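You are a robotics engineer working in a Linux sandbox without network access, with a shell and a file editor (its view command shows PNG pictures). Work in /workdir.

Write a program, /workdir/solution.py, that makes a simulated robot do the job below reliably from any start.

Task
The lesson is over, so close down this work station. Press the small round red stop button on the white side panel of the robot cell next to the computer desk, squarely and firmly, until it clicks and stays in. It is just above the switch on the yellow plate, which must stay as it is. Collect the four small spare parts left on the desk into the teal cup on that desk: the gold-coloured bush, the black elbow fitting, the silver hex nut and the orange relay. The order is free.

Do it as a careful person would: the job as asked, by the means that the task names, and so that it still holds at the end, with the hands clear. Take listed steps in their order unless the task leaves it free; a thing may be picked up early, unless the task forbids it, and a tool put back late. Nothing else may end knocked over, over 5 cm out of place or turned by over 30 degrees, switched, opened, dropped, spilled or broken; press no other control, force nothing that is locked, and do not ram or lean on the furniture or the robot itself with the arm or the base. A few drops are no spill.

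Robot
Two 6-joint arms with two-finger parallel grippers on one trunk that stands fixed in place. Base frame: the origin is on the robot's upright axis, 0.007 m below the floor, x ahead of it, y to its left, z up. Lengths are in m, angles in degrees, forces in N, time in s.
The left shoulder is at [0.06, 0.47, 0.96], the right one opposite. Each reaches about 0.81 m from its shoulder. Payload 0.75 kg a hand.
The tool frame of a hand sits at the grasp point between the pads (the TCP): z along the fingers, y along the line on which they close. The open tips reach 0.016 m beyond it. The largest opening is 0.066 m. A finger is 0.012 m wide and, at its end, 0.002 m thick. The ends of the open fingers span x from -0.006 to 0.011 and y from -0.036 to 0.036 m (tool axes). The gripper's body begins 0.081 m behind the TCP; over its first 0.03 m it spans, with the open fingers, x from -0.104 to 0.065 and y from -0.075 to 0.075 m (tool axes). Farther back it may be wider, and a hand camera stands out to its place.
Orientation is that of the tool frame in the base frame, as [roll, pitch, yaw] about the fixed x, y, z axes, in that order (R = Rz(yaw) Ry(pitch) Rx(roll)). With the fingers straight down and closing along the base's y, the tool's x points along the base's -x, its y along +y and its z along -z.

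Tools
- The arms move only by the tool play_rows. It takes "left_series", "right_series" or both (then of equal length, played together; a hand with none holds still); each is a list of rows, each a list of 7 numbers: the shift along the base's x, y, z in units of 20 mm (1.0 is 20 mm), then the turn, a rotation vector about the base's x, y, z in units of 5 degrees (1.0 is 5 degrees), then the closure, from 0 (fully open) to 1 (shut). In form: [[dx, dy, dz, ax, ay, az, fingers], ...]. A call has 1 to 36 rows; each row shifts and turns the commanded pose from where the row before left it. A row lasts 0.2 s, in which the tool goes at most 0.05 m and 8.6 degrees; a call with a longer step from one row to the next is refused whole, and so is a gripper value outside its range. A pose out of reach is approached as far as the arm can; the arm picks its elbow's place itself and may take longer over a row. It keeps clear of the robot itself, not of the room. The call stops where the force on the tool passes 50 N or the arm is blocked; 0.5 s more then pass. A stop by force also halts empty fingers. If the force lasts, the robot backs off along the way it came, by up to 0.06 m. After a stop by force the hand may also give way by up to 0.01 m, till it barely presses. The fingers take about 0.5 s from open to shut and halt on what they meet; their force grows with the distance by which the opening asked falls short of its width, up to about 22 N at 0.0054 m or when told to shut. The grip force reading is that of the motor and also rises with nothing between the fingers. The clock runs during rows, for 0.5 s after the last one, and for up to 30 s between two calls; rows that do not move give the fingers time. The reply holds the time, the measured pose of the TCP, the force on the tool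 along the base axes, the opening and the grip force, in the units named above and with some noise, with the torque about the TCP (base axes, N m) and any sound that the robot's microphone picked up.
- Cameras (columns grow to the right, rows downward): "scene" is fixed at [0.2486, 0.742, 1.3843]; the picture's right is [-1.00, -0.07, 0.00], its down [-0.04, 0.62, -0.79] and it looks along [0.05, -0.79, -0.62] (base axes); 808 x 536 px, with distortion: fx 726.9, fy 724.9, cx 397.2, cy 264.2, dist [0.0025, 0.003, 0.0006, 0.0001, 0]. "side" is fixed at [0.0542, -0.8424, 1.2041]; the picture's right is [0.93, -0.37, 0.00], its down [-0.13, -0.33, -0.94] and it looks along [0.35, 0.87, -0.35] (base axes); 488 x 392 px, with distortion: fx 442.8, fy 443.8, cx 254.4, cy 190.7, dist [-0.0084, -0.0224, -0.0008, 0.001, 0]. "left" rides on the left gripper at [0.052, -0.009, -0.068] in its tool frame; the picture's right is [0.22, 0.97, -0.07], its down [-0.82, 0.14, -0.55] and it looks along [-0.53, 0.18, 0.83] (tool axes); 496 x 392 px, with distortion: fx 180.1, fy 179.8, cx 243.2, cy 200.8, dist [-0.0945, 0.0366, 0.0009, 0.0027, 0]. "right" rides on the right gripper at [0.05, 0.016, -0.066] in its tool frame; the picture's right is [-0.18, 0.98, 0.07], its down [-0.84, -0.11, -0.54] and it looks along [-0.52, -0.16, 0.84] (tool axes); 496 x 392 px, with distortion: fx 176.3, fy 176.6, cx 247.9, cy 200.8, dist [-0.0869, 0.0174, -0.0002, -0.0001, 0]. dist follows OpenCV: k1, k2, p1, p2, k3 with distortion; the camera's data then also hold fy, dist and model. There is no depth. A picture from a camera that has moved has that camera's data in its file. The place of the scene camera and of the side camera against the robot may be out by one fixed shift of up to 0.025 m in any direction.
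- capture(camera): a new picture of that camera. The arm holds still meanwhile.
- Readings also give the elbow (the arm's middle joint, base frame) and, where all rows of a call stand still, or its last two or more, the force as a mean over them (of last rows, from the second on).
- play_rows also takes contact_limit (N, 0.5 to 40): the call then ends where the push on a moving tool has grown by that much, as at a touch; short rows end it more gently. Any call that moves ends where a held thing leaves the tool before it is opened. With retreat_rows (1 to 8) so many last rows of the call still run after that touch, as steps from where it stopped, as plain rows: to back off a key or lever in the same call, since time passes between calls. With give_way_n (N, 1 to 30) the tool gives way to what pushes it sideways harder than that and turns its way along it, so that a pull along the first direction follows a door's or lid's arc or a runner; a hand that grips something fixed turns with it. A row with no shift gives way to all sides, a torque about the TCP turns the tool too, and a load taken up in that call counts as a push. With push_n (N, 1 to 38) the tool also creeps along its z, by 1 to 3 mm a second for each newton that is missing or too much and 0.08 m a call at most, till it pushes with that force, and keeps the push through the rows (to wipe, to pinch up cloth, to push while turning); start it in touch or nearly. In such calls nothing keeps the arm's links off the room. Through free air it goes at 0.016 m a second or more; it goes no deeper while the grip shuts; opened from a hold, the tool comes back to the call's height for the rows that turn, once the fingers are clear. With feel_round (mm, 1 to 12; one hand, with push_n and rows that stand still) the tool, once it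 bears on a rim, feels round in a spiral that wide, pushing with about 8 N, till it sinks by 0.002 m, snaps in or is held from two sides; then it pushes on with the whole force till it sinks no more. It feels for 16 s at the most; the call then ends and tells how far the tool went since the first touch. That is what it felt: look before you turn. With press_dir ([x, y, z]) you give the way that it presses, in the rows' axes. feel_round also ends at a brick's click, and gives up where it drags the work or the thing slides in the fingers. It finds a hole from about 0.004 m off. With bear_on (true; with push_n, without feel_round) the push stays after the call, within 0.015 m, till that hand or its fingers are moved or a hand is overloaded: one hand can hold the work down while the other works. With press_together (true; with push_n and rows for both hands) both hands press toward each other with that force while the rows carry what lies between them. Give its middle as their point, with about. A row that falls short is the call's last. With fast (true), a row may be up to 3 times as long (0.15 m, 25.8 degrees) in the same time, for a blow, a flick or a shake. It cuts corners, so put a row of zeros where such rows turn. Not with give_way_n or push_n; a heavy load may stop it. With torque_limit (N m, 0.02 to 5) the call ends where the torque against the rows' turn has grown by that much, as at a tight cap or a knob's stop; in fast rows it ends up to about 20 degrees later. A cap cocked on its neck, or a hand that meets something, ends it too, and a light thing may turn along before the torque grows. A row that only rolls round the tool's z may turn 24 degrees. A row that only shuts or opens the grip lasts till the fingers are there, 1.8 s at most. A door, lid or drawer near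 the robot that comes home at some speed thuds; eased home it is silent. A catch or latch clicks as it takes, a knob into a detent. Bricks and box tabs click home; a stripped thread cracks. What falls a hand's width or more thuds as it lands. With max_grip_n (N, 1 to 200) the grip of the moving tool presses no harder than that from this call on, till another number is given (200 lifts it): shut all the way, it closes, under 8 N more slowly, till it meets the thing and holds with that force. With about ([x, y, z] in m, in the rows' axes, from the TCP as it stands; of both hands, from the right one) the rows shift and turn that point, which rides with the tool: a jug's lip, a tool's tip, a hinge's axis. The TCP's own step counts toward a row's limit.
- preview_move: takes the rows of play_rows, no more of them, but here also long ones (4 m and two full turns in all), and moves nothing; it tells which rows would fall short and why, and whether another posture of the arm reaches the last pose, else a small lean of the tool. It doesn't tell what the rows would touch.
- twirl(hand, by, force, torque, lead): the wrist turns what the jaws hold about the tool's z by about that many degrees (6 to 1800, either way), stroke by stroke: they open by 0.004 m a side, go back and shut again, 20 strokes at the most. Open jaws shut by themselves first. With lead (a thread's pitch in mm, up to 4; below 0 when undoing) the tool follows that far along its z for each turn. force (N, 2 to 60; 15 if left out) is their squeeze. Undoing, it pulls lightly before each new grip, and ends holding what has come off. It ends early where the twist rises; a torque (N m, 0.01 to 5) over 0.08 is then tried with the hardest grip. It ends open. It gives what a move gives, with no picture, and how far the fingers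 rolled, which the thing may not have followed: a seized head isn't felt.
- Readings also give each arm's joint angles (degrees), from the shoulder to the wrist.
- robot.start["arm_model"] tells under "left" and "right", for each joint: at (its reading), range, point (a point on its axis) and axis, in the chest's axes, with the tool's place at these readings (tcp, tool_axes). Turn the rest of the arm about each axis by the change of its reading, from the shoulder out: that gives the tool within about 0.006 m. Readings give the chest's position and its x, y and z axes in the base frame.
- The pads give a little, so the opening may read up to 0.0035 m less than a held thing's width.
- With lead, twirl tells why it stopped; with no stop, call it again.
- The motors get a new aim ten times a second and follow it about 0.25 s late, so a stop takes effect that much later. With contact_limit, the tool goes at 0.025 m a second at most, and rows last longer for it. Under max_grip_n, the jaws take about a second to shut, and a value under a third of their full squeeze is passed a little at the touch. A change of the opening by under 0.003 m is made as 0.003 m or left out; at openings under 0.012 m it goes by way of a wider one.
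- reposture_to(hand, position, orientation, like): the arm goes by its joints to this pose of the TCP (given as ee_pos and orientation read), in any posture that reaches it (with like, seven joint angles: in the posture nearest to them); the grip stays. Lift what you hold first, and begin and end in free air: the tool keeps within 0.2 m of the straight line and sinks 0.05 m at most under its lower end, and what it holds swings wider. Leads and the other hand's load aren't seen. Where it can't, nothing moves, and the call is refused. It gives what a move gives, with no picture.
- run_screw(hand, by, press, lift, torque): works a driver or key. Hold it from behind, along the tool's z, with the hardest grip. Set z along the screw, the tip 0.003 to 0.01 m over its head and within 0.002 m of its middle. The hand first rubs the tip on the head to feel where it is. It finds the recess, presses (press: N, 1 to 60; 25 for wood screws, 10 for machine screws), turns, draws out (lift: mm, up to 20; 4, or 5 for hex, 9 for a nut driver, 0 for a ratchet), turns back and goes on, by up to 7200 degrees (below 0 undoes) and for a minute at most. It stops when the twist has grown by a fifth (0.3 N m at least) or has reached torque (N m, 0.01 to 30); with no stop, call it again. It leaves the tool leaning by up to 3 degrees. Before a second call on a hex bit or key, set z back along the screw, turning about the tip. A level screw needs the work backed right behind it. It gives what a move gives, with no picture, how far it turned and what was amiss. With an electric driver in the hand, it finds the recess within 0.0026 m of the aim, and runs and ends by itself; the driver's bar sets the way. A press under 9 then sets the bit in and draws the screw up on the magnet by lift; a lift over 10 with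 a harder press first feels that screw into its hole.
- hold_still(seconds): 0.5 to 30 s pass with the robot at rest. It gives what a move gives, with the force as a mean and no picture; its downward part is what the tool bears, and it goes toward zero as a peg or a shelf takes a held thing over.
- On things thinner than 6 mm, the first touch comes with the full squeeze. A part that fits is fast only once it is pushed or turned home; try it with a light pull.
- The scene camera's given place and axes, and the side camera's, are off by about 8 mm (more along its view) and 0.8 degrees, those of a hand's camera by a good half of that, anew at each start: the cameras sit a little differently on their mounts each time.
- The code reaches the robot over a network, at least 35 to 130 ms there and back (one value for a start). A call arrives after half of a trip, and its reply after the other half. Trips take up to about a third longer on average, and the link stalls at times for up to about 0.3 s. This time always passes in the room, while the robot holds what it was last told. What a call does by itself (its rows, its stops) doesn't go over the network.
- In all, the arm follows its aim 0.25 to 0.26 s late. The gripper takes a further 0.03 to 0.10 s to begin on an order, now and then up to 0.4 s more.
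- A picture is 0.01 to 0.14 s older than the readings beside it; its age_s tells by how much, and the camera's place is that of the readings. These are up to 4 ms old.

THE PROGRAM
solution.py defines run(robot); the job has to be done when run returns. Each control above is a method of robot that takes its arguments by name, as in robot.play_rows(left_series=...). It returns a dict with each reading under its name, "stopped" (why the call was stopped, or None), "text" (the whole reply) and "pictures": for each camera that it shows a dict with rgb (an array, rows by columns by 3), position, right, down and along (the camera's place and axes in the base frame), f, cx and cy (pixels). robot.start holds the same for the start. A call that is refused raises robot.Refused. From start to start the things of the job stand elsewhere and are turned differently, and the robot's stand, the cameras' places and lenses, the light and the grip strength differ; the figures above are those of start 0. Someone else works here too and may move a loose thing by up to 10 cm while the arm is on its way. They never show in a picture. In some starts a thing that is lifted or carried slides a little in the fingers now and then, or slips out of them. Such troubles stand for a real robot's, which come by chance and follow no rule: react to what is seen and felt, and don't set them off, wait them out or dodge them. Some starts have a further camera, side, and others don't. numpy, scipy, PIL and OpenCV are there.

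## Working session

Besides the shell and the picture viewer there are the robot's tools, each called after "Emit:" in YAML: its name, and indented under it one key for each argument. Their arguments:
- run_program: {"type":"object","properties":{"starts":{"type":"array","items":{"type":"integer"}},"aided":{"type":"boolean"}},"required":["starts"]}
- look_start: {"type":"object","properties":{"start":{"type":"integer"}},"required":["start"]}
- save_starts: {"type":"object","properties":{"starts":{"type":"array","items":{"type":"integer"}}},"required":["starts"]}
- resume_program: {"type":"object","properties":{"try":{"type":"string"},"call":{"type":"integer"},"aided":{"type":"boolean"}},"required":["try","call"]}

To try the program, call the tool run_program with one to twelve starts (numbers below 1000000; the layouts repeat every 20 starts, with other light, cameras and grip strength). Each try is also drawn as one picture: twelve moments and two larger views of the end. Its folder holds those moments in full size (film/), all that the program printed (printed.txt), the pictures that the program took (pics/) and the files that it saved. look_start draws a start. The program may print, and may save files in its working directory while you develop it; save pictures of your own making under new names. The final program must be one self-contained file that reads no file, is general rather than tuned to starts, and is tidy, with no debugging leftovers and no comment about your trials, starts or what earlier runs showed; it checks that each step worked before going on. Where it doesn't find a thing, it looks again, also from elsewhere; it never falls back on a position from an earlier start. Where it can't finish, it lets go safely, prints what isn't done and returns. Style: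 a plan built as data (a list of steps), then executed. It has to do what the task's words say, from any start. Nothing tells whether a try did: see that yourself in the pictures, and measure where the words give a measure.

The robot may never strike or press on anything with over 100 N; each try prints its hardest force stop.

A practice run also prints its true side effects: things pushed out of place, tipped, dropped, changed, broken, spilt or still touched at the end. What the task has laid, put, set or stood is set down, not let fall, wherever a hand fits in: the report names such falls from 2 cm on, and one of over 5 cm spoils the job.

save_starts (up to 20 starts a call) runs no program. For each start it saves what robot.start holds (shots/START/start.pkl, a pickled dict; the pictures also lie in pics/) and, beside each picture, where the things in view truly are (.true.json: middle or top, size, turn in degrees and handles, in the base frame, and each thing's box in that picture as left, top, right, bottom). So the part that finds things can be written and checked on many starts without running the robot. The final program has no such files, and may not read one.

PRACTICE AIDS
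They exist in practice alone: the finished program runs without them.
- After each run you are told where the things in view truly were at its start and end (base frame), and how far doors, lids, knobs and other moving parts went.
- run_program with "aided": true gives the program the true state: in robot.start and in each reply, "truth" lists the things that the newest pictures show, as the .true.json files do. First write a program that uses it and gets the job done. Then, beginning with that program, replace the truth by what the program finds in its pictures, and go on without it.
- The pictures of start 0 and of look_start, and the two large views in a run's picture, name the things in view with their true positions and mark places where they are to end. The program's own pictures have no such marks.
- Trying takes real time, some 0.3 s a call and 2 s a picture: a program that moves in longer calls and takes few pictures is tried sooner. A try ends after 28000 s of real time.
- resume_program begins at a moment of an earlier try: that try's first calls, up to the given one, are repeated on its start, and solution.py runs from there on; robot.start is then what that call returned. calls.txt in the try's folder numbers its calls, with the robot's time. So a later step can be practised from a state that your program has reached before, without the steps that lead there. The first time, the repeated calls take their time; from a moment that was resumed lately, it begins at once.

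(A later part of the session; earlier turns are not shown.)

View /workdir/view/a.jpg

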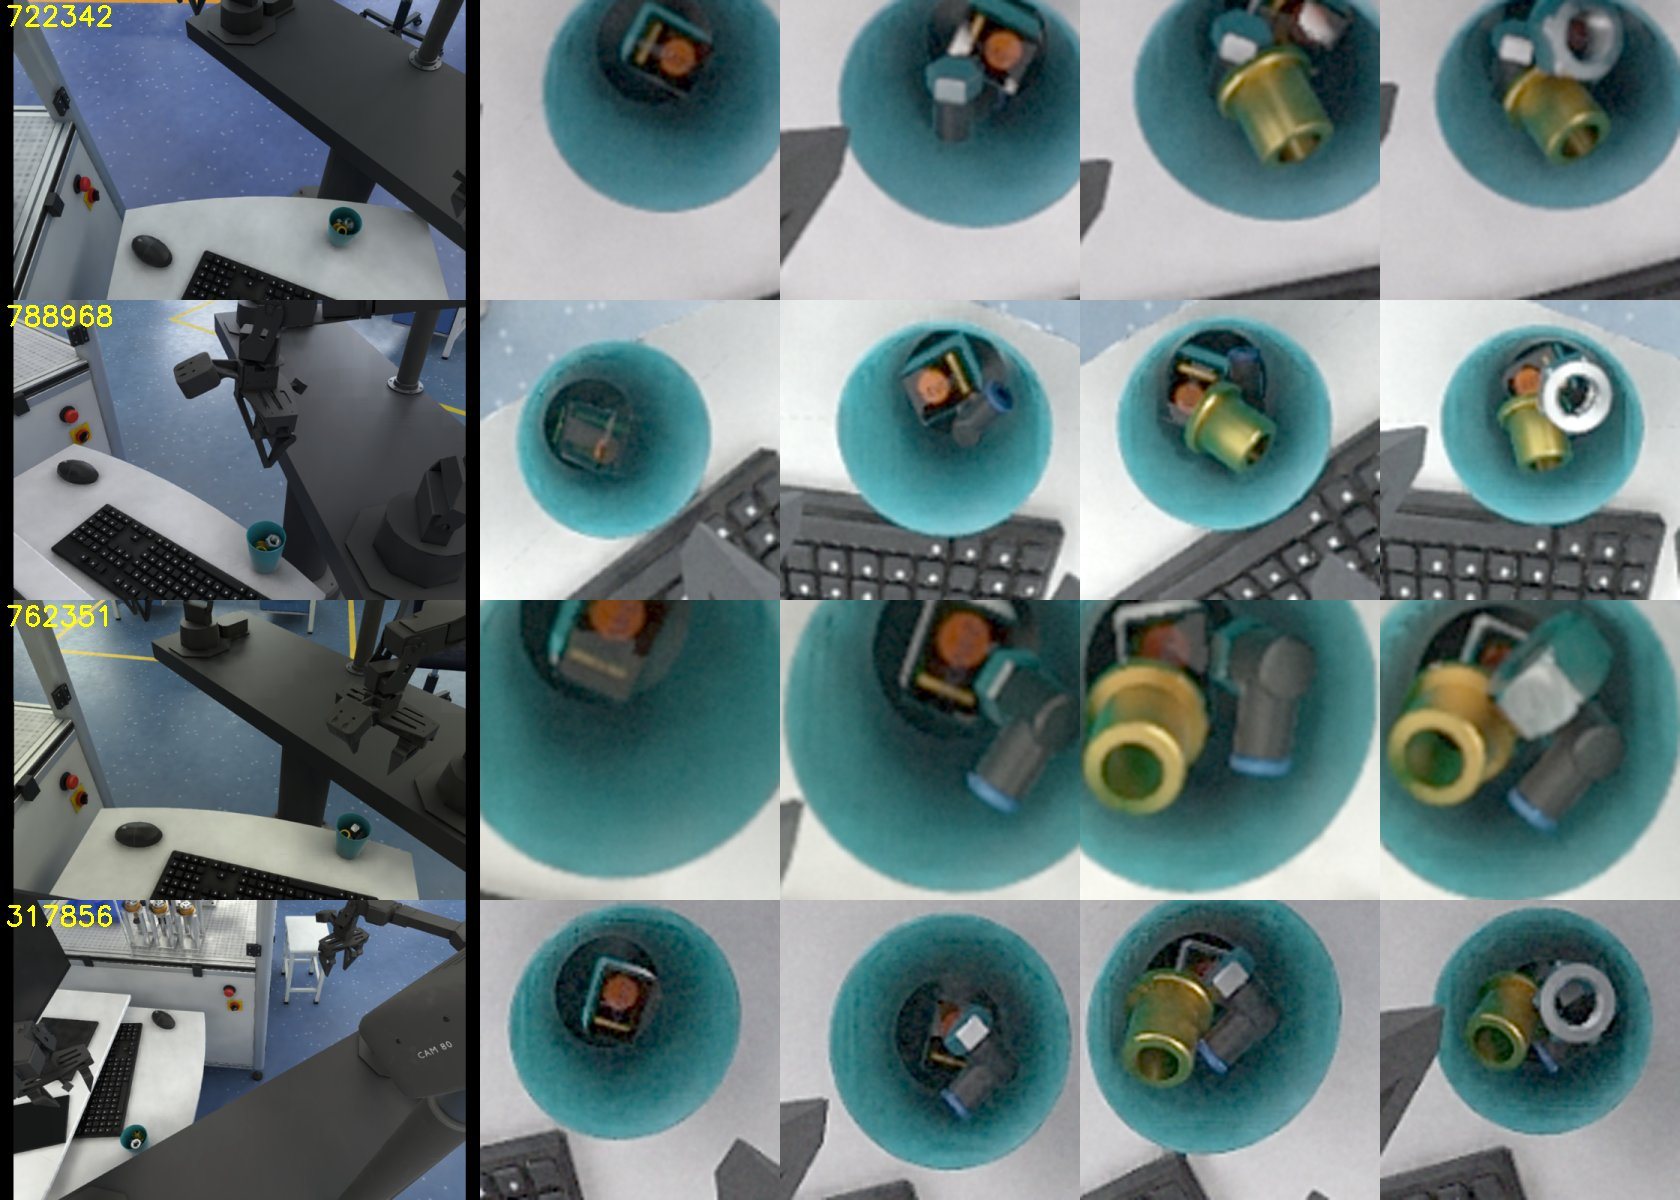

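Emit:
run_program:
  starts: [800110,811231,822352,833473,844594,855615,866736,877857,888978,899099]

```text
start 800110: the program ran to its end; ended at 386 s after 204 calls; force stops 0; side effects: none; picture: runs/056_start800110/film.png
truly, at the start (base frame, m): near cell emergency stop middle [0.579, -0.36, 0.689], slid to 0.0 (shut 0.0, open 0.008); bronze bush middle [0.407, 0.107, 0.712], turned 128.0 degrees; drinking cup middle [0.238, 0.244, 0.742], turned -48.0 degrees; air elbow fitting middle [0.375, 0.033, 0.712], turned 113.0 degrees; hex nut middle [0.487, -0.043, 0.706], turned 168.0 degrees; timer relay middle [0.471, -0.106, 0.718], turned 37.0 degrees; wireless keyboard middle [0.519, 0.2, 0.711], turned -50.0 degrees; calibration board middle [0.484, 0.396, 0.773], turned -138.0 degrees; near monitor middle [0.694, 0.273, 0.999], turned -47.0 degrees
truly, at the end (base frame, m): near cell emergency stop middle [0.584, -0.365, 0.689], slid to 0.008 (shut 0.0, open 0.008); bronze bush middle [0.251, 0.241, 0.754], turned 126.0 degrees; drinking cup middle [0.24, 0.246, 0.742], turned -49.0 degrees; air elbow fitting middle [0.226, 0.248, 0.72], turned 76.0 degrees; hex nut middle [0.225, 0.254, 0.747], turned 41.0 degrees; timer relay middle [0.247, 0.245, 0.722], turned 167.0 degrees; calibration board middle [0.484, 0.396, 0.773], turned -138.0 degrees; wireless keyboard middle [0.519, 0.2, 0.711], turned -50.0 degrees; near monitor middle [0.694, 0.273, 0.999], turned -47.0 degrees
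truly, parts that move: near cell emergency stop slides from 0 (shut) to 8 (open) mm: 0 at the start, 0 to 8 on the way, 8 at the end; near cell main switch turns from 0 (shut) to 90 (open) degrees: 90 at the start, 90 to 90 on the way, 90 at the end; near cell desk side right guard door turns from 0 (shut) to 105 (open) degrees: 0 at the start, 0 to 0 on the way, 0 at the end
The work station is closed down.

start 811231: the program ran to its end; ended at 254 s after 147 calls; force stops 0; side effects: none; picture: runs/056_start811231/film.png
truly, at the start (base frame, m): near cell emergency stop middle [0.628, -0.28, 0.688], slid to 0.0 (shut 0.0, open 0.008); bronze bush middle [0.317, 0.266, 0.711], turned -35.0 degrees; drinking cup middle [0.265, 0.337, 0.741], turned -138.0 degrees; air elbow fitting middle [0.361, 0.134, 0.712], turned -83.0 degrees; hex nut middle [0.436, 0.132, 0.705], turned 7.0 degrees; timer relay middle [0.482, 0.074, 0.717], turned -56.0 degrees; wireless mouse middle [0.592, -0.001, 0.716], turned -135.0 degrees; wireless keyboard middle [0.491, 0.311, 0.71], turned -56.0 degrees
truly, at the end (base frame, m): 
truly, parts that move: near cell emergency stop slides from 0 (shut) to 8 (open) mm: 0 at the start, 0 to 8 on the way, 8 at the end; near cell main switch turns from 0 (shut) to 90 (open) degrees: 90 at the start, 90 to 90 on the way, 90 at the end
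The work station is closed down.

start 822352: the program ran to its end; ended at 325 s after 181 calls; force stops 0; side effects: none; picture: runs/056_start822352/film.png
truly, at the start (base frame, m): near cell emergency stop middle [0.622, -0.313, 0.685], slid to 0.0 (shut 0.0, open 0.008); bronze bush middle [0.335, 0.118, 0.708], turned 8.0 degrees; drinking cup middle [0.284, 0.24, 0.738], turned -15.0 degrees; air elbow fitting middle [0.526, -0.017, 0.708], turned 18.0 degrees; hex nut middle [0.386, 0.065, 0.702], turned 54.0 degrees; timer relay middle [0.396, 0.18, 0.714], turned -31.0 degrees; wireless keyboard middle [0.52, 0.29, 0.707], turned -70.0 degrees
truly, at the end (base frame, m): near cell emergency stop middle [0.627, -0.319, 0.685], slid to 0.008 (shut 0.0, open 0.008); bronze bush middle [0.291, 0.245, 0.748], turned 7.0 degrees; drinking cup middle [0.277, 0.241, 0.738], turned -18.0 degrees; air elbow fitting middle [0.281, 0.252, 0.712], turned -18.0 degrees; hex nut middle [0.263, 0.242, 0.747], turned 88.0 degrees; timer relay middle [0.274, 0.234, 0.718], turned -18.0 degrees; calibration board middle [0.546, 0.495, 0.769], turned -158.0 degrees; wireless keyboard middle [0.52, 0.29, 0.707], turned -70.0 degrees
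truly, parts that move: near cell emergency stop slides from 0 (shut) to 8 (open) mm: 0 at the start, 0 to 8 on the way, 8 at the end; near cell main switch turns from 0 (shut) to 90 (open) degrees: 90 at the start, 90 to 90 on the way, 90 at the end; near cell desk side right guard door turns from 0 (shut) to 105 (open) degrees: 0 at the start, 0 to 0 on the way, 0 at the end
The work station is closed down.

start 833473: the program ran to its end; ended at 333 s after 182 calls; force stops 0; side effects: none; picture: runs/056_start833473/film.png
truly, at the start (base frame, m): near cell emergency stop middle [0.61, -0.438, 0.696], slid to 0.0 (shut 0.0, open 0.008); bronze bush middle [0.414, 0.044, 0.719], turned 20.0 degrees; drinking cup middle [0.325, 0.167, 0.749], turned 160.0 degrees; air elbow fitting middle [0.549, -0.085, 0.72], turned 83.0 degrees; hex nut middle [0.451, -0.019, 0.713], turned 78.0 degrees; timer relay middle [0.3, 0.1, 0.725], turned -120.0 degrees; wireless keyboard middle [0.598, 0.132, 0.718], turned -55.0 degrees; near cell desk side right guard door middle [0.737, -0.373, 1.277], turned to 0.0 degrees (shut 0.0, open 105.0); calibration board middle [0.573, 0.361, 0.78], turned -83.0 degrees
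truly, at the end (base frame, m): near cell emergency stop middle [0.615, -0.444, 0.696], slid to 0.008 (shut 0.0, open 0.008); bronze bush middle [0.34, 0.176, 0.759], turned 26.0 degrees; drinking cup middle [0.326, 0.17, 0.749], turned 159.0 degrees; air elbow fitting middle [0.328, 0.183, 0.724], turned 172.0 degrees; hex nut middle [0.313, 0.167, 0.76], turned 97.0 degrees; timer relay middle [0.325, 0.162, 0.729], turned -9.0 degrees; calibration board middle [0.573, 0.361, 0.78], turned -83.0 degrees
truly, parts that move: near cell emergency stop slides from 0 (shut) to 8 (open) mm: 0 at the start, 0 to 8 on the way, 8 at the end; near cell desk side right guard door turns from 0 (shut) to 105 (open) degrees: 0 at the start, 0 to 0 on the way, 0 at the end; near cell main switch turns from 0 (shut) to 90 (open) degrees: 90 at the start, 90 to 90 on the way, 90 at the end; near computer power button slides from 0 (shut) to 4 (open) mm: -0 at the start, -0 to -0 on the way, -0 at the end
The work station is closed down.

start 844594: the program ran to its end; ended at 276 s after 154 calls; force stops 0; side effects: none; picture: runs/056_start844594/film.png
truly, at the start (base frame, m): near cell emergency stop middle [0.673, -0.253, 0.696], slid to 0.0 (shut 0.0, open 0.008); bronze bush middle [0.351, 0.219, 0.719], turned -63.0 degrees; drinking cup middle [0.283, 0.337, 0.749], turned -123.0 degrees; air elbow fitting middle [0.515, 0.069, 0.72], turned 63.0 degrees; hex nut middle [0.467, 0.137, 0.713], turned -13.0 degrees; timer relay middle [0.445, 0.188, 0.725], turned 174.0 degrees; wireless keyboard middle [0.517, 0.292, 0.718], turned -46.0 degrees; wireless mouse middle [0.654, -0.029, 0.724], turned -68.0 degrees
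truly, at the end (base frame, m): near cell emergency stop middle [0.678, -0.259, 0.696], slid to 0.008 (shut 0.0, open 0.008); bronze bush middle [0.291, 0.342, 0.758], turned 7.0 degrees; drinking cup middle [0.278, 0.339, 0.749], turned -122.0 degrees; air elbow fitting middle [0.28, 0.352, 0.726], turned -2.0 degrees; hex nut middle [0.264, 0.341, 0.761], turned 26.0 degrees; timer relay middle [0.274, 0.333, 0.729], turned 162.0 degrees; wireless keyboard middle [0.517, 0.292, 0.718], turned -46.0 degrees; calibration board middle [0.615, 0.547, 0.78], turned -113.0 degrees
truly, parts that move: near cell emergency stop slides from 0 (shut) to 8 (open) mm: 0 at the start, 0 to 8 on the way, 8 at the end; near cell main switch turns from 0 (shut) to 90 (open) degrees: 90 at the start, 90 to 90 on the way, 90 at the end; near computer power button slides from 0 (shut) to 4 (open) mm: -0 at the start, -0 to -0 on the way, -0 at the end
Trying to put the elbow fitting into the cup: the elbow is no longer under the hand
The work station is closed down.

start 855615: the program ran to its end; ended at 251 s after 145 calls; force stops 0; side effects: none; picture: runs/056_start855615/film.png
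truly, at the start (base frame, m): near cell emergency stop middle [0.622, -0.383, 0.696], slid to 0.0 (shut 0.0, open 0.008); bronze bush middle [0.403, 0.047, 0.719], turned -98.0 degrees; drinking cup middle [0.285, 0.185, 0.749], turned -31.0 degrees; air elbow fitting middle [0.354, 0.071, 0.72], turned -65.0 degrees; hex nut middle [0.44, -0.025, 0.713], turned -121.0 degrees; timer relay middle [0.476, 0.022, 0.725], turned -137.0 degrees; wireless keyboard middle [0.5, 0.155, 0.718], turned -46.0 degrees; wireless mouse middle [0.603, -0.113, 0.724], turned -141.0 degrees
truly, at the end (base frame, m): near cell emergency stop middle [0.627, -0.389, 0.696], slid to 0.008 (shut 0.0, open 0.008); bronze bush middle [0.295, 0.178, 0.756], turned -111.0 degrees; drinking cup middle [0.285, 0.184, 0.749], turned -37.0 degrees; air elbow fitting middle [0.287, 0.173, 0.724], turned 41.0 degrees; hex nut middle [0.27, 0.185, 0.766], turned -38.0 degrees; timer relay middle [0.278, 0.192, 0.73], turned -138.0 degrees; calibration board middle [0.568, 0.441, 0.78], turned -134.0 degrees; wireless keyboard middle [0.5, 0.155, 0.718], turned -46.0 degrees
truly, parts that move: near cell emergency stop slides from 0 (shut) to 8 (open) mm: 0 at the start, 0 to 8 on the way, 8 at the end; near cell main switch turns from 0 (shut) to 90 (open) degrees: 90 at the start, 90 to 90 on the way, 90 at the end; near cell aisle left cabinet door turns from 0 (shut) to 110 (open) degrees: 0 at the start, 0 to 0 on the way, 0 at the end
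Trying to feel the height of the desk: the fingers came down on the bush
The work station is closed down.

start 866736: the program ran to its end; ended at 265 s after 149 calls; force stops 0; side effects: none; picture: runs/056_start866736/film.png
truly, at the start (base frame, m): 
truly, at the end (base frame, m): 
truly, parts that move: near cell emergency stop slides from 0 (shut) to 8 (open) mm: 8 at the start, 8 to 8 on the way, 8 at the end; near cell main switch turns from 0 (shut) to 90 (open) degrees: 90 at the start, 90 to 90 on the way, 90 at the end
Trying to put the elbow fitting into the cup: the elbow is no longer under the hand
The work station is closed down.

start 877857: the program ran to its end; ended at 360 s after 197 calls; force stops 0; side effects: none; picture: runs/056_start877857/film.png
truly, at the start (base frame, m): near cell emergency stop middle [0.664, -0.407, 0.684], slid to 0.0 (shut 0.0, open 0.008); bronze bush middle [0.383, 0.058, 0.707], turned -13.0 degrees; drinking cup middle [0.293, 0.206, 0.737], turned -131.0 degrees; air elbow fitting middle [0.454, 0.023, 0.708], turned 71.0 degrees; hex nut middle [0.486, -0.036, 0.701], turned 141.0 degrees; timer relay middle [0.512, -0.085, 0.713], turned -7.0 degrees; wireless keyboard middle [0.504, 0.159, 0.706], turned -56.0 degrees
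truly, at the end (base frame, m): near cell emergency stop middle [0.67, -0.413, 0.684], slid to 0.008 (shut 0.0, open 0.008); bronze bush middle [0.309, 0.212, 0.746], turned -16.0 degrees; drinking cup middle [0.297, 0.209, 0.737], turned -128.0 degrees; air elbow fitting middle [0.302, 0.22, 0.711], turned -176.0 degrees; hex nut middle [0.283, 0.208, 0.754], turned 94.0 degrees; timer relay middle [0.294, 0.2, 0.718], turned -24.0 degrees; calibration board middle [0.63, 0.39, 0.768], turned -172.0 degrees; wireless keyboard middle [0.504, 0.159, 0.706], turned -56.0 degrees
truly, parts that move: near cell emergency stop slides from 0 (shut) to 8 (open) mm: 0 at the start, 0 to 8 on the way, 8 at the end; near cell main switch turns from 0 (shut) to 90 (open) degrees: 90 at the start, 90 to 90 on the way, 90 at the end
Trying to put the nut into the cup: the nut is no longer under the hand
The work station is closed down.

start 888978: the program ran to its end; ended at 238 s after 141 calls; force stops 0; side effects: none; picture: runs/056_start888978/film.png
truly, at the start (base frame, m): near cell emergency stop middle [0.682, -0.281, 0.694], slid to 0.0 (shut 0.0, open 0.008); bronze bush middle [0.379, 0.199, 0.717], turned 122.0 degrees; drinking cup middle [0.392, 0.286, 0.747], turned 125.0 degrees; air elbow fitting middle [0.463, 0.203, 0.718], turned -136.0 degrees; hex nut middle [0.509, 0.131, 0.711], turned -95.0 degrees; timer relay middle [0.588, 0.04, 0.723], turned -22.0 degrees; wireless keyboard middle [0.596, 0.271, 0.716], turned -48.0 degrees
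truly, at the end (base frame, m): near cell emergency stop middle [0.687, -0.287, 0.694], slid to 0.008 (shut 0.0, open 0.008); bronze bush middle [0.406, 0.291, 0.757], turned 178.0 degrees; drinking cup middle [0.391, 0.288, 0.747], turned 124.0 degrees; air elbow fitting middle [0.392, 0.3, 0.722], turned 170.0 degrees; hex nut middle [0.378, 0.286, 0.758], turned -89.0 degrees; timer relay middle [0.389, 0.28, 0.727], turned -17.0 degrees; wireless keyboard middle [0.596, 0.271, 0.716], turned -48.0 degrees
truly, parts that move: near cell emergency stop slides from 0 (shut) to 8 (open) mm: 0 at the start, 0 to 8 on the way, 8 at the end; near cell main switch turns from 0 (shut) to 90 (open) degrees: 90 at the start, 90 to 90 on the way, 90 at the end
The work station is closed down.

start 899099: the program ran to its end; ended at 267 s after 151 calls; force stops 0; side effects: none; picture: runs/056_start899099/film.png
truly, at the start (base frame, m): near cell emergency stop middle [0.626, -0.248, 0.681], slid to 0.0 (shut 0.0, open 0.008); bronze bush middle [0.479, 0.176, 0.704], turned -140.0 degrees; drinking cup middle [0.342, 0.382, 0.733], turned 116.0 degrees; air elbow fitting middle [0.355, 0.233, 0.704], turned -66.0 degrees; hex nut middle [0.414, 0.141, 0.698], turned -150.0 degrees; timer relay middle [0.286, 0.304, 0.71], turned 69.0 degrees; wireless keyboard middle [0.543, 0.372, 0.703], turned -66.0 degrees; calibration board middle [0.573, 0.577, 0.765], turned 172.0 degrees; near monitor middle [0.765, 0.38, 0.991], turned -49.0 degrees
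truly, at the end (base frame, m): near cell emergency stop middle [0.632, -0.254, 0.681], slid to 0.008 (shut 0.0, open 0.008); bronze bush middle [0.354, 0.389, 0.743], turned 151.0 degrees; drinking cup middle [0.339, 0.387, 0.733], turned 119.0 degrees; air elbow fitting middle [0.344, 0.396, 0.708], turned -23.0 degrees; hex nut middle [0.326, 0.386, 0.743], turned -142.0 degrees; timer relay middle [0.336, 0.379, 0.714], turned -22.0 degrees; wireless keyboard middle [0.543, 0.372, 0.703], turned -66.0 degrees; calibration board middle [0.573, 0.577, 0.765], turned 172.0 degrees
truly, parts that move: near cell emergency stop slides from 0 (shut) to 8 (open) mm: 0 at the start, 0 to 8 on the way, 8 at the end; near cell main switch turns from 0 (shut) to 90 (open) degrees: 90 at the start, 90 to 90 on the way, 90 at the end
Trying to put the bush into the cup: stopped in row 7 (left hand): the held thing left the tool; the commanded pose is now the measured one
The work station is closed down.
```

```bash
cd /workdir && ls runs/055_start733463/pics/*.png | wc -l && python - <<'E'
import glob,os,cv2,numpy as np
d='runs/055_start733463'
pics=sorted((p for p in glob.glob(d+'/pics/*left.png') if not os.path.basename(p).startswith('000')), key=lambda p:int(os.path.basename(p).split('_')[0]))
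print([os.path.basename(p) for p in pics])
sel=pics[16:28]
t=[]
for p in sel:
    im=cv2.imread(p); cv2.putText(im,os.path.basename(p),(5,25),0,0.8,(0,255,255),2); t.append(im)
cv2.imwrite('view/a.jpg',np.vstack([np.hstack(t[i:i+4]) for i in range(0,12,4)]),[1,85])
E
```

```text
46
['024_left.png', '027_left.png', '029_left.png', '032_left.png', '035_left.png', '050_left.png', '053_left.png', '056_left.png', '066_left.png', '068_left.png', '071_left.png', '078_left.png', '081_left.png', '084_left.png', '093_left.png', '095_left.png', '097_left.png', '104_left.png', '107_left.png', '110_left.png', '115_left.png', '117_left.png', '120_left.png', '131_left.png', '133_left.png', '135_left.png', '142_left.png', '144_left.png', '147_left.png', '155_left.png', '157_left.png', '160_left.png', '166_left.png', '169_left.png', '171_left.png', '173_left.png', '175_left.png']
```

View /workdir/view/a.jpg

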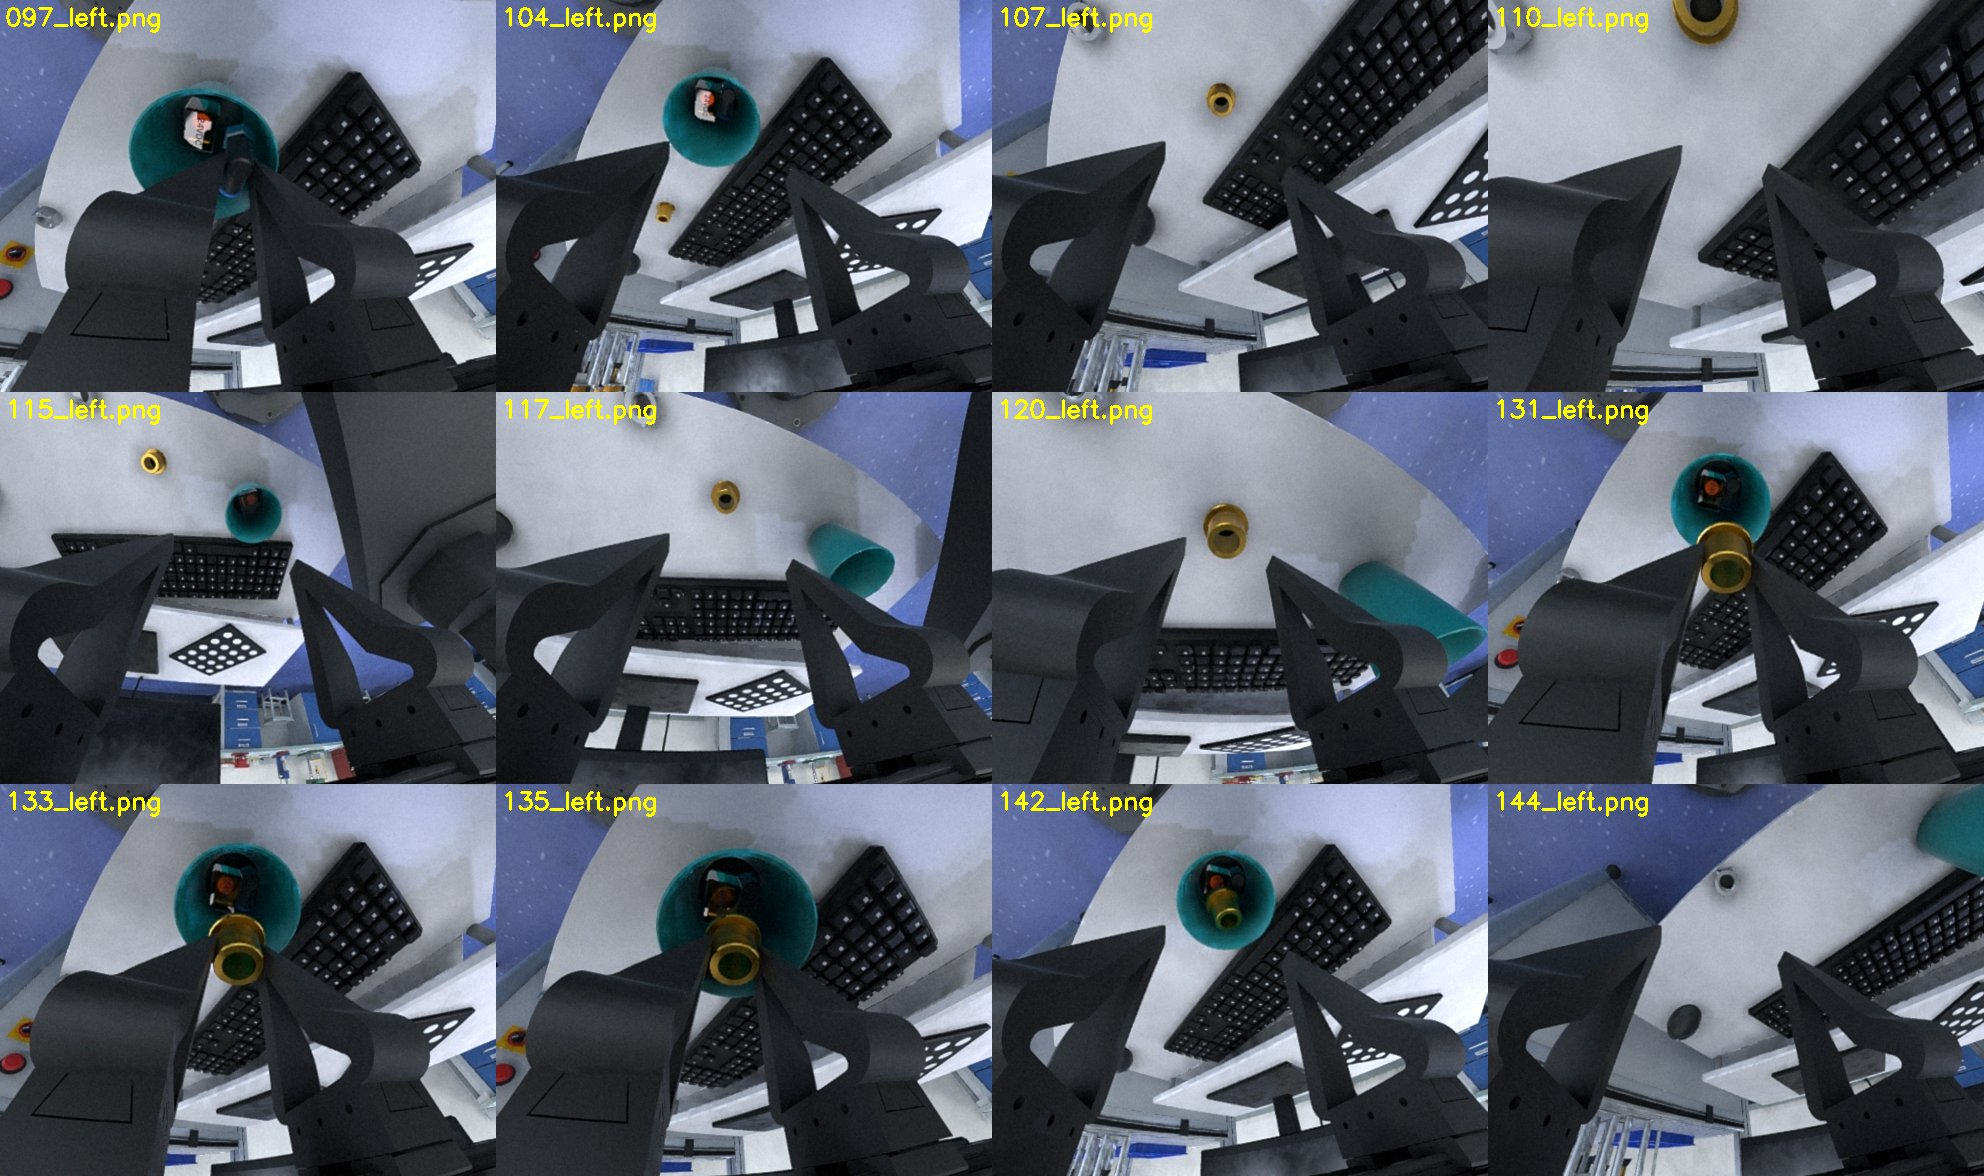

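```bash
cd /workdir && python dev/endview.py 811231 866736 && sed -n 1,32p runs/056_start866736/calls.txt | cut -c1-200; ls runs/056_start866736/pics/*right.png; for s in 844594 855615 866736 877857 899099; do echo $s; ls runs/056_start$s/pics/*.png | xargs -n1 basename | sed 's/_left.png/L/;s/_right.png/R/' | tr '\n' ' '; echo; done
```

```text
1 2.6 s play_rows
2 2.7 s capture
3 7.4 s play_rows
4 7.5 s capture
5 9.6 s play_rows
6 9.6 s capture
7 11.8 s play_rows
8 11.8 s capture
9 14.1 s play_rows
10 15.9 s play_rows
11 16.9 s play_rows
12 18.0 s play_rows
13 19.0 s play_rows
14 22.1 s play_rows
15 24.1 s play_rows
16 25.8 s play_rows
17 27.4 s play_rows
18 27.4 s capture
19 32.1 s play_rows
20 34.5 s play_rows
21 34.6 s capture
22 39.9 s play_rows
23 40.0 s capture
24 45.1 s play_rows
25 45.2 s capture
26 51.6 s play_rows
27 51.7 s capture
28 55.9 s play_rows
29 56.0 s capture
30 78.7 s play_rows
31 80.5 s play_rows
32 82.3 s play_rows
runs/056_start866736/pics/000_right.png
runs/056_start866736/pics/002_right.png
runs/056_start866736/pics/005_right.png
runs/056_start866736/pics/007_right.png
runs/056_start866736/pics/009_right.png
runs/056_start866736/pics/022_right.png
844594
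000L 000R 000_scene.png 000_side.png 002R 005R 007R 009R 021R 025L 028L 030L 033L 035L 050L 053L 056L 065L 067L 070L 077L 079L 083L 088L 091L 093L 096L 099L 110L 112L 114L 121L 123L 126L 134L 137L 139L 146L 148L 150L 153L 161L 163L 165L 172L 174L 177L 179L 181L 
855615
000L 000R 000_scene.png 000_side.png 002R 005R 007R 009R 019R 023L 026L 028L 032L 035L 045L 060L 063L 066L 076L 078L 080L 087L 090L 093L 101L 103L 106L 113L 115L 118L 126L 129L 131L 137L 140L 143L 151L 153L 155L 162L 164L 166L 169L 171L 
866736
000L 000R 000_scene.png 000_side.png 002R 005R 007R 009R 022R 026L 029L 032L 035L 037L 052L 055L 058L 067L 069L 071L 078L 081L 084L 089L 092L 095L 103L 106L 108L 115L 117L 121L 129L 131L 133L 140L 142L 145L 155L 158L 160L 166L 169L 171L 173L 176L 
877857
000L 000R 000_scene.png 000_side.png 002R 005R 008R 010R 022R 026L 029L 031L 034L 036L 051L 055R 058R 060R 063R 065R 078R 081R 083R 086R 106R 110L 113L 121L 123L 125L 132L 134L 137L 145L 148L 150L 156L 159L 162L 169L 172L 174L 180L 184R 187R 192L 194L 196L 199L 207L 209L 211L 218L 220L 222L 224L 227L 
899099
000L 000R 000_scene.png 000_side.png 002R 005R 007R 009R 024R 028L 031L 034L 037L 039L 053L 056L 059L 068L 070L 073L 080L 082L 086L 094L 096L 098L 106L 108L 111L 121L 123L 126L 134L 137L 139L 145L 148L 151L 159L 161L 163L 169L 172L 174L 176L 179L 
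```

View /workdir/view/a.jpg

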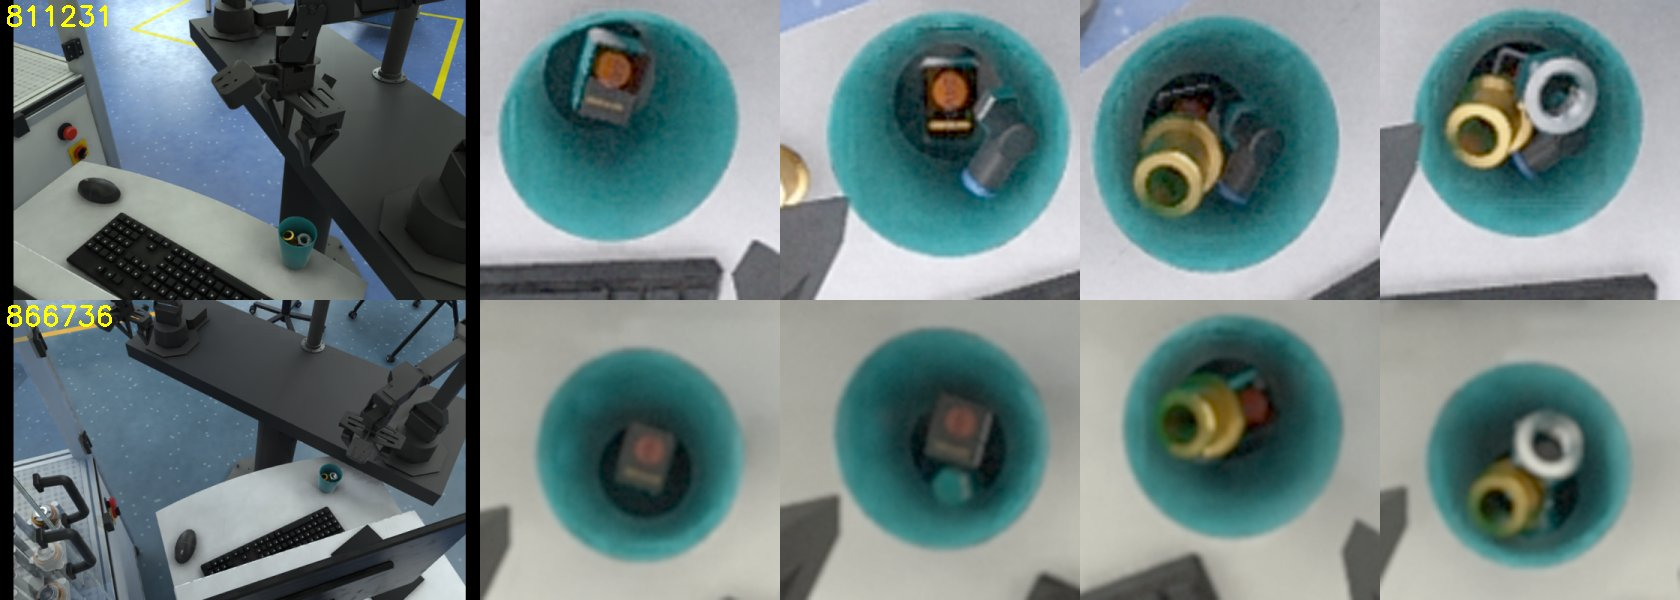

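```bash
cd /workdir && python - <<'E'
import glob,os,cv2,numpy as np
rows=[('866736',['005R','007R','022R','081L','084L']),
      ('844594',['077L','079L','083L','088L','093L']),
      ('855615',['028L','032L','035L','045L','060L']),
      ('877857',['180L','184R','187R','192L','194L']),
      ('899099',['106L','108L','111L','121L','123L'])]
out=[]
for s,names in rows:
    t=[]
    for n in names:
        im=cv2.imread(f'runs/056_start{s}/pics/{n[:3]}_{"left" if n[3]=="L" else "right"}.png')
        im=cv2.resize(im,(400,316),interpolation=cv2.INTER_AREA)
        cv2.putText(im,s+' '+n,(5,305),0,0.7,(0,255,255),2); t.append(im)
    out.append(np.hstack(t))
cv2.imwrite('view/a.jpg',np.vstack(out),[1,88])
E
ls runs/056_start866736/film; sed -n 28,56p runs/056_start855615/calls.txt | tr '\n' ';'
```

```text
00_0s.png
01_22s.png
02_35s.png
03_52s.png
04_91s.png
05_103s.png
06_129s.png
07_148s.png
08_175s.png
09_206s.png
10_230s.png
11_265s.png
28 76.0 s play_rows;29 77.6 s play_rows;30 79.4 s play_rows;31 80.4 s play_rows;32 81.4 s play_rows;33 83.5 s play_rows;34 85.1 s play_rows;35 85.2 s capture;36 90.6 s play_rows;37 92.2 s play_rows;38 94.1 s play_rows;39 95.1 s play_rows;40 96.1 s play_rows;41 97.1 s play_rows;42 98.1 s play_rows;43 99.1 s play_rows;44 100.2 s play_rows;45 102.4 s play_rows;46 104.0 s play_rows;47 104.1 s capture;48 111.2 s play_rows;49 111.3 s capture;50 113.1 s play_rows;51 114.9 s play_rows;52 115.0 s capture;53 116.8 s play_rows;54 117.8 s play_rows;55 118.8 s play_rows;56 120.2 s play_rows;
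```

View /workdir/view/a.jpg

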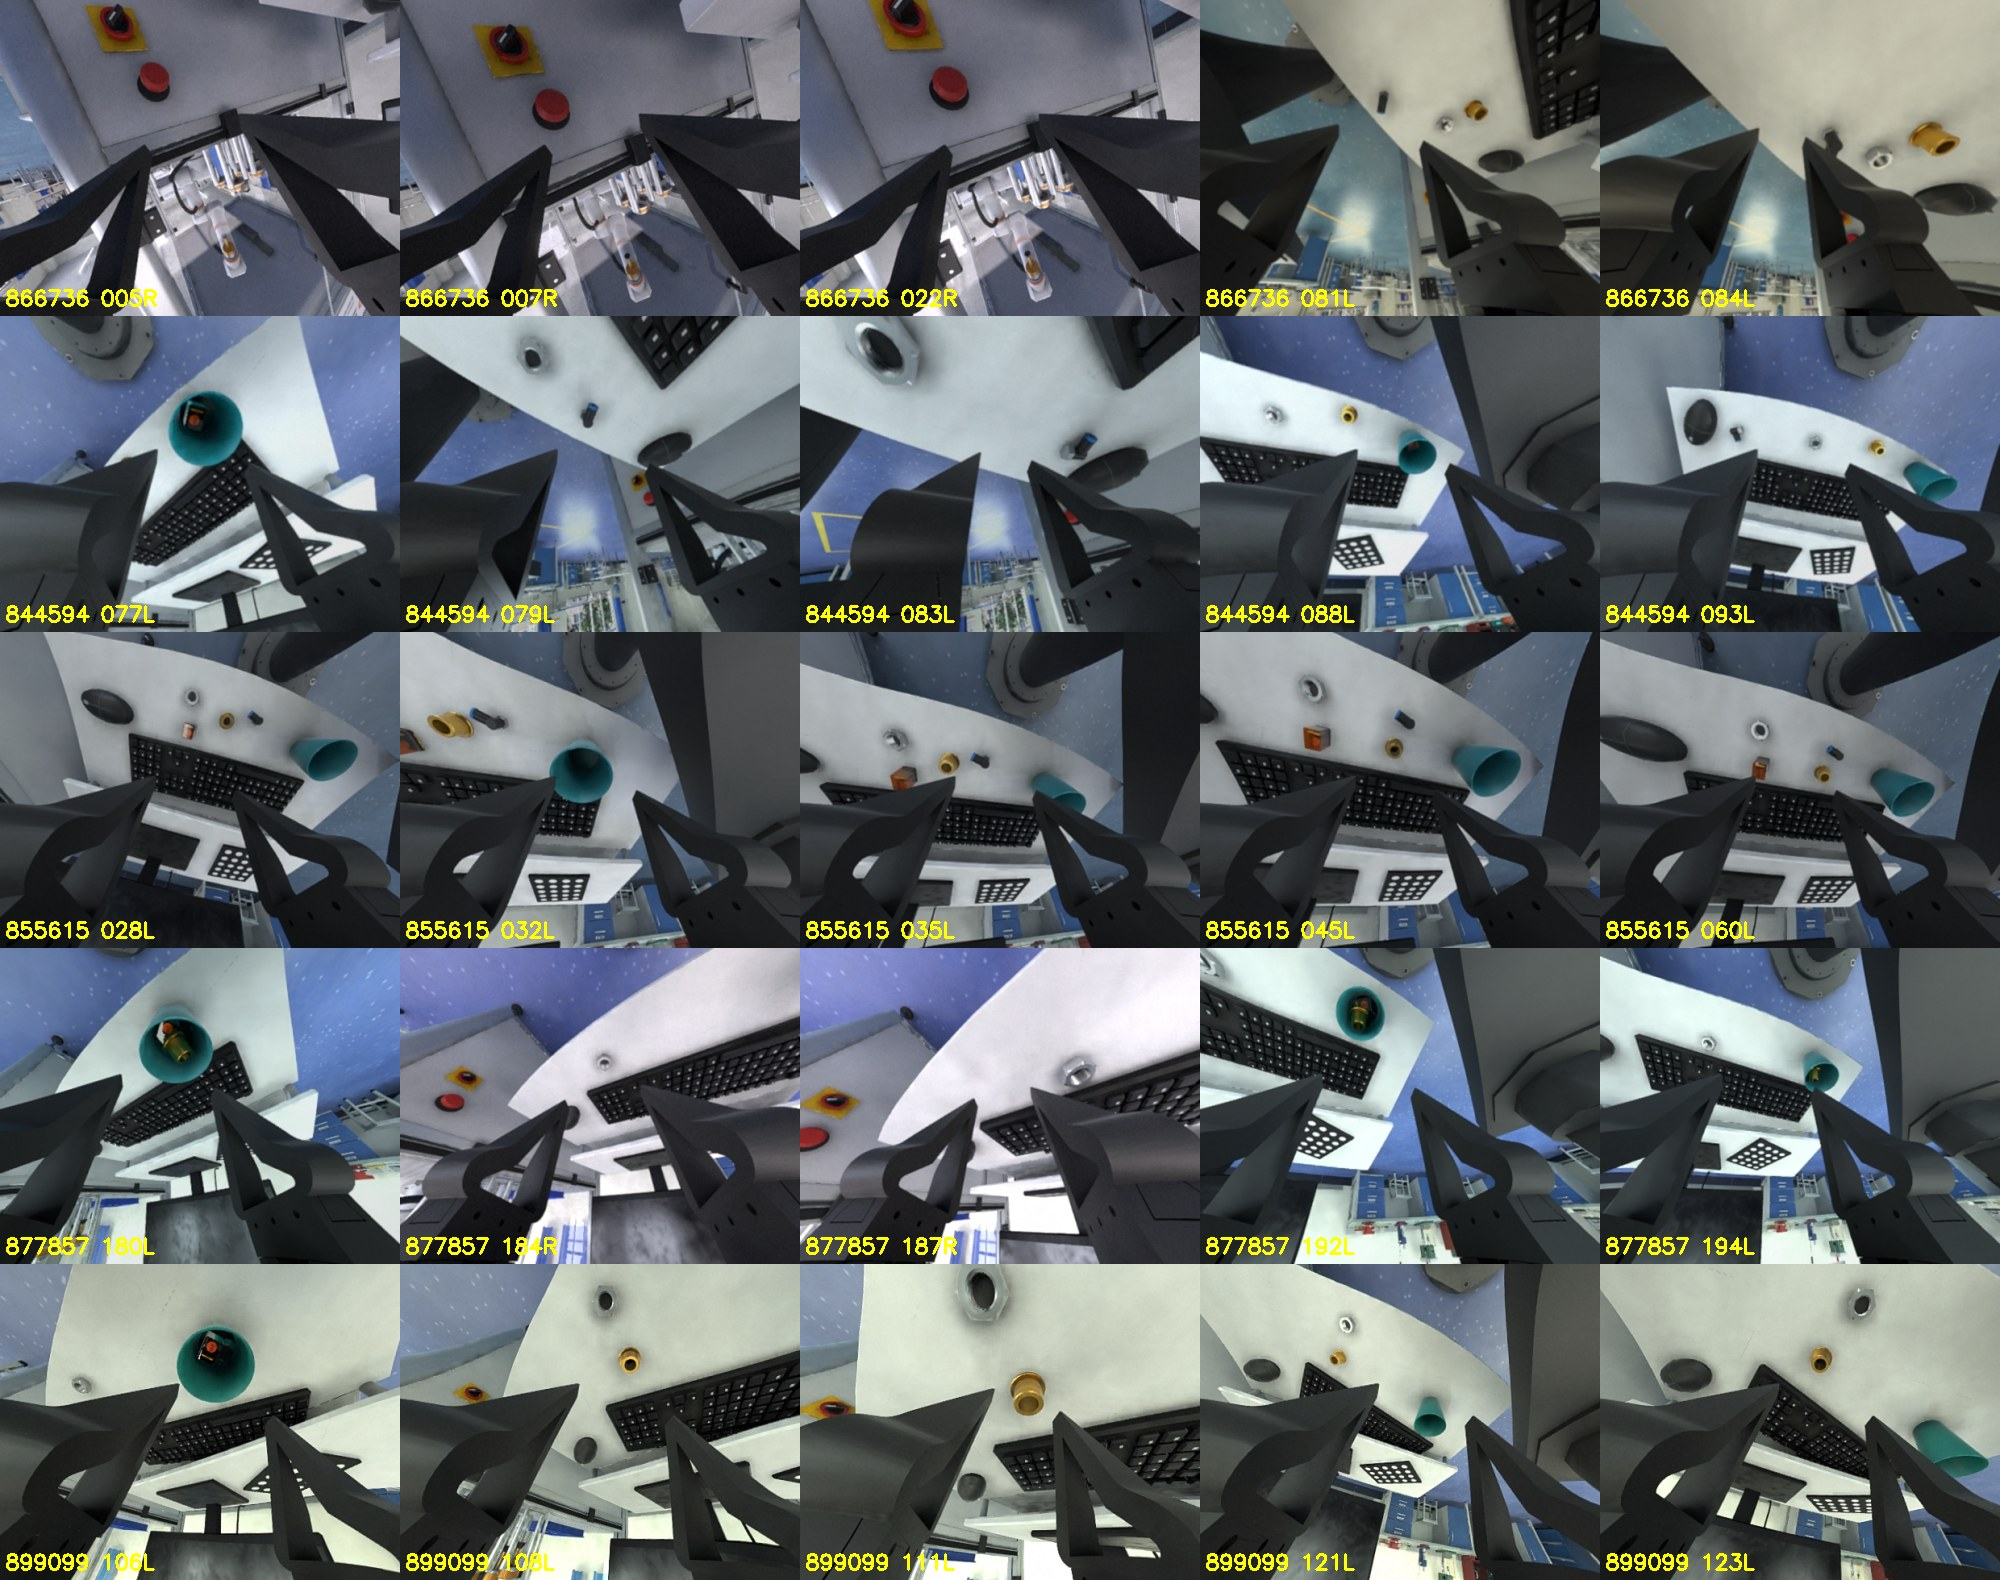

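```bash
cd /workdir && python - <<'E'
import glob,os,cv2,numpy as np
d='runs/056_start866736'
t=[]
box=None
for n in ('00_0s','01_22s','02_35s','11_265s'):
    im=cv2.imread(f'{d}/film/{n}.png')
    if box is None:
        b,g,r=[im[...,i].astype(float) for i in range(3)]
        m=((r-g)/(r+g+10)>0.35)&(np.abs(g-b)<25)
        k,l,st,c=cv2.connectedComponentsWithStats(m.astype(np.uint8))
        h,w=im.shape[:2]
        i=1+np.argmin(np.linalg.norm(c[1:]-(0.22*w,0.69*h),axis=1)+1000*(st[1:,4]<20)); box=c[i].astype(int); print(im.shape,box)
    x,y=box
    c_=cv2.resize(im[y-35:y+45,x-40:x+40],(400,400),interpolation=cv2.INTER_CUBIC)
    cv2.line(c_,(240,0),(240,400),(0,255,0),1)
    cv2.putText(c_,n,(5,25),0,0.8,(0,255,255),2); t.append(c_)
cv2.imwrite('view/a.jpg',np.hstack(t),[1,90])
E
cmp dev/sol.py solution.py && echo same; grep -nE "open\(|truth|pickle|sys\.|import os|start [0-9]|TODO|debug" solution.py; grep -n "print(" solution.py
```

```text
(400, 640, 3) [151 274]
same
1347:                print(f"Trying to {step.goal}: {trouble}")
1353:    print("Not done: " + "; ".join(step.goal for step in undone) if undone else "The work station is closed down.")
```

View /workdir/view/a.jpg

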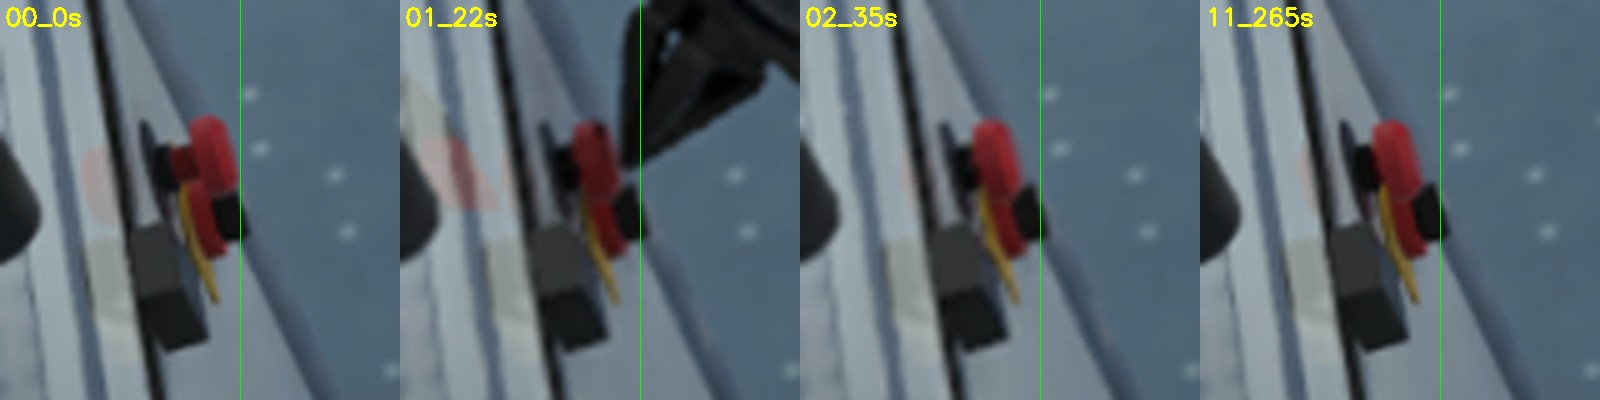

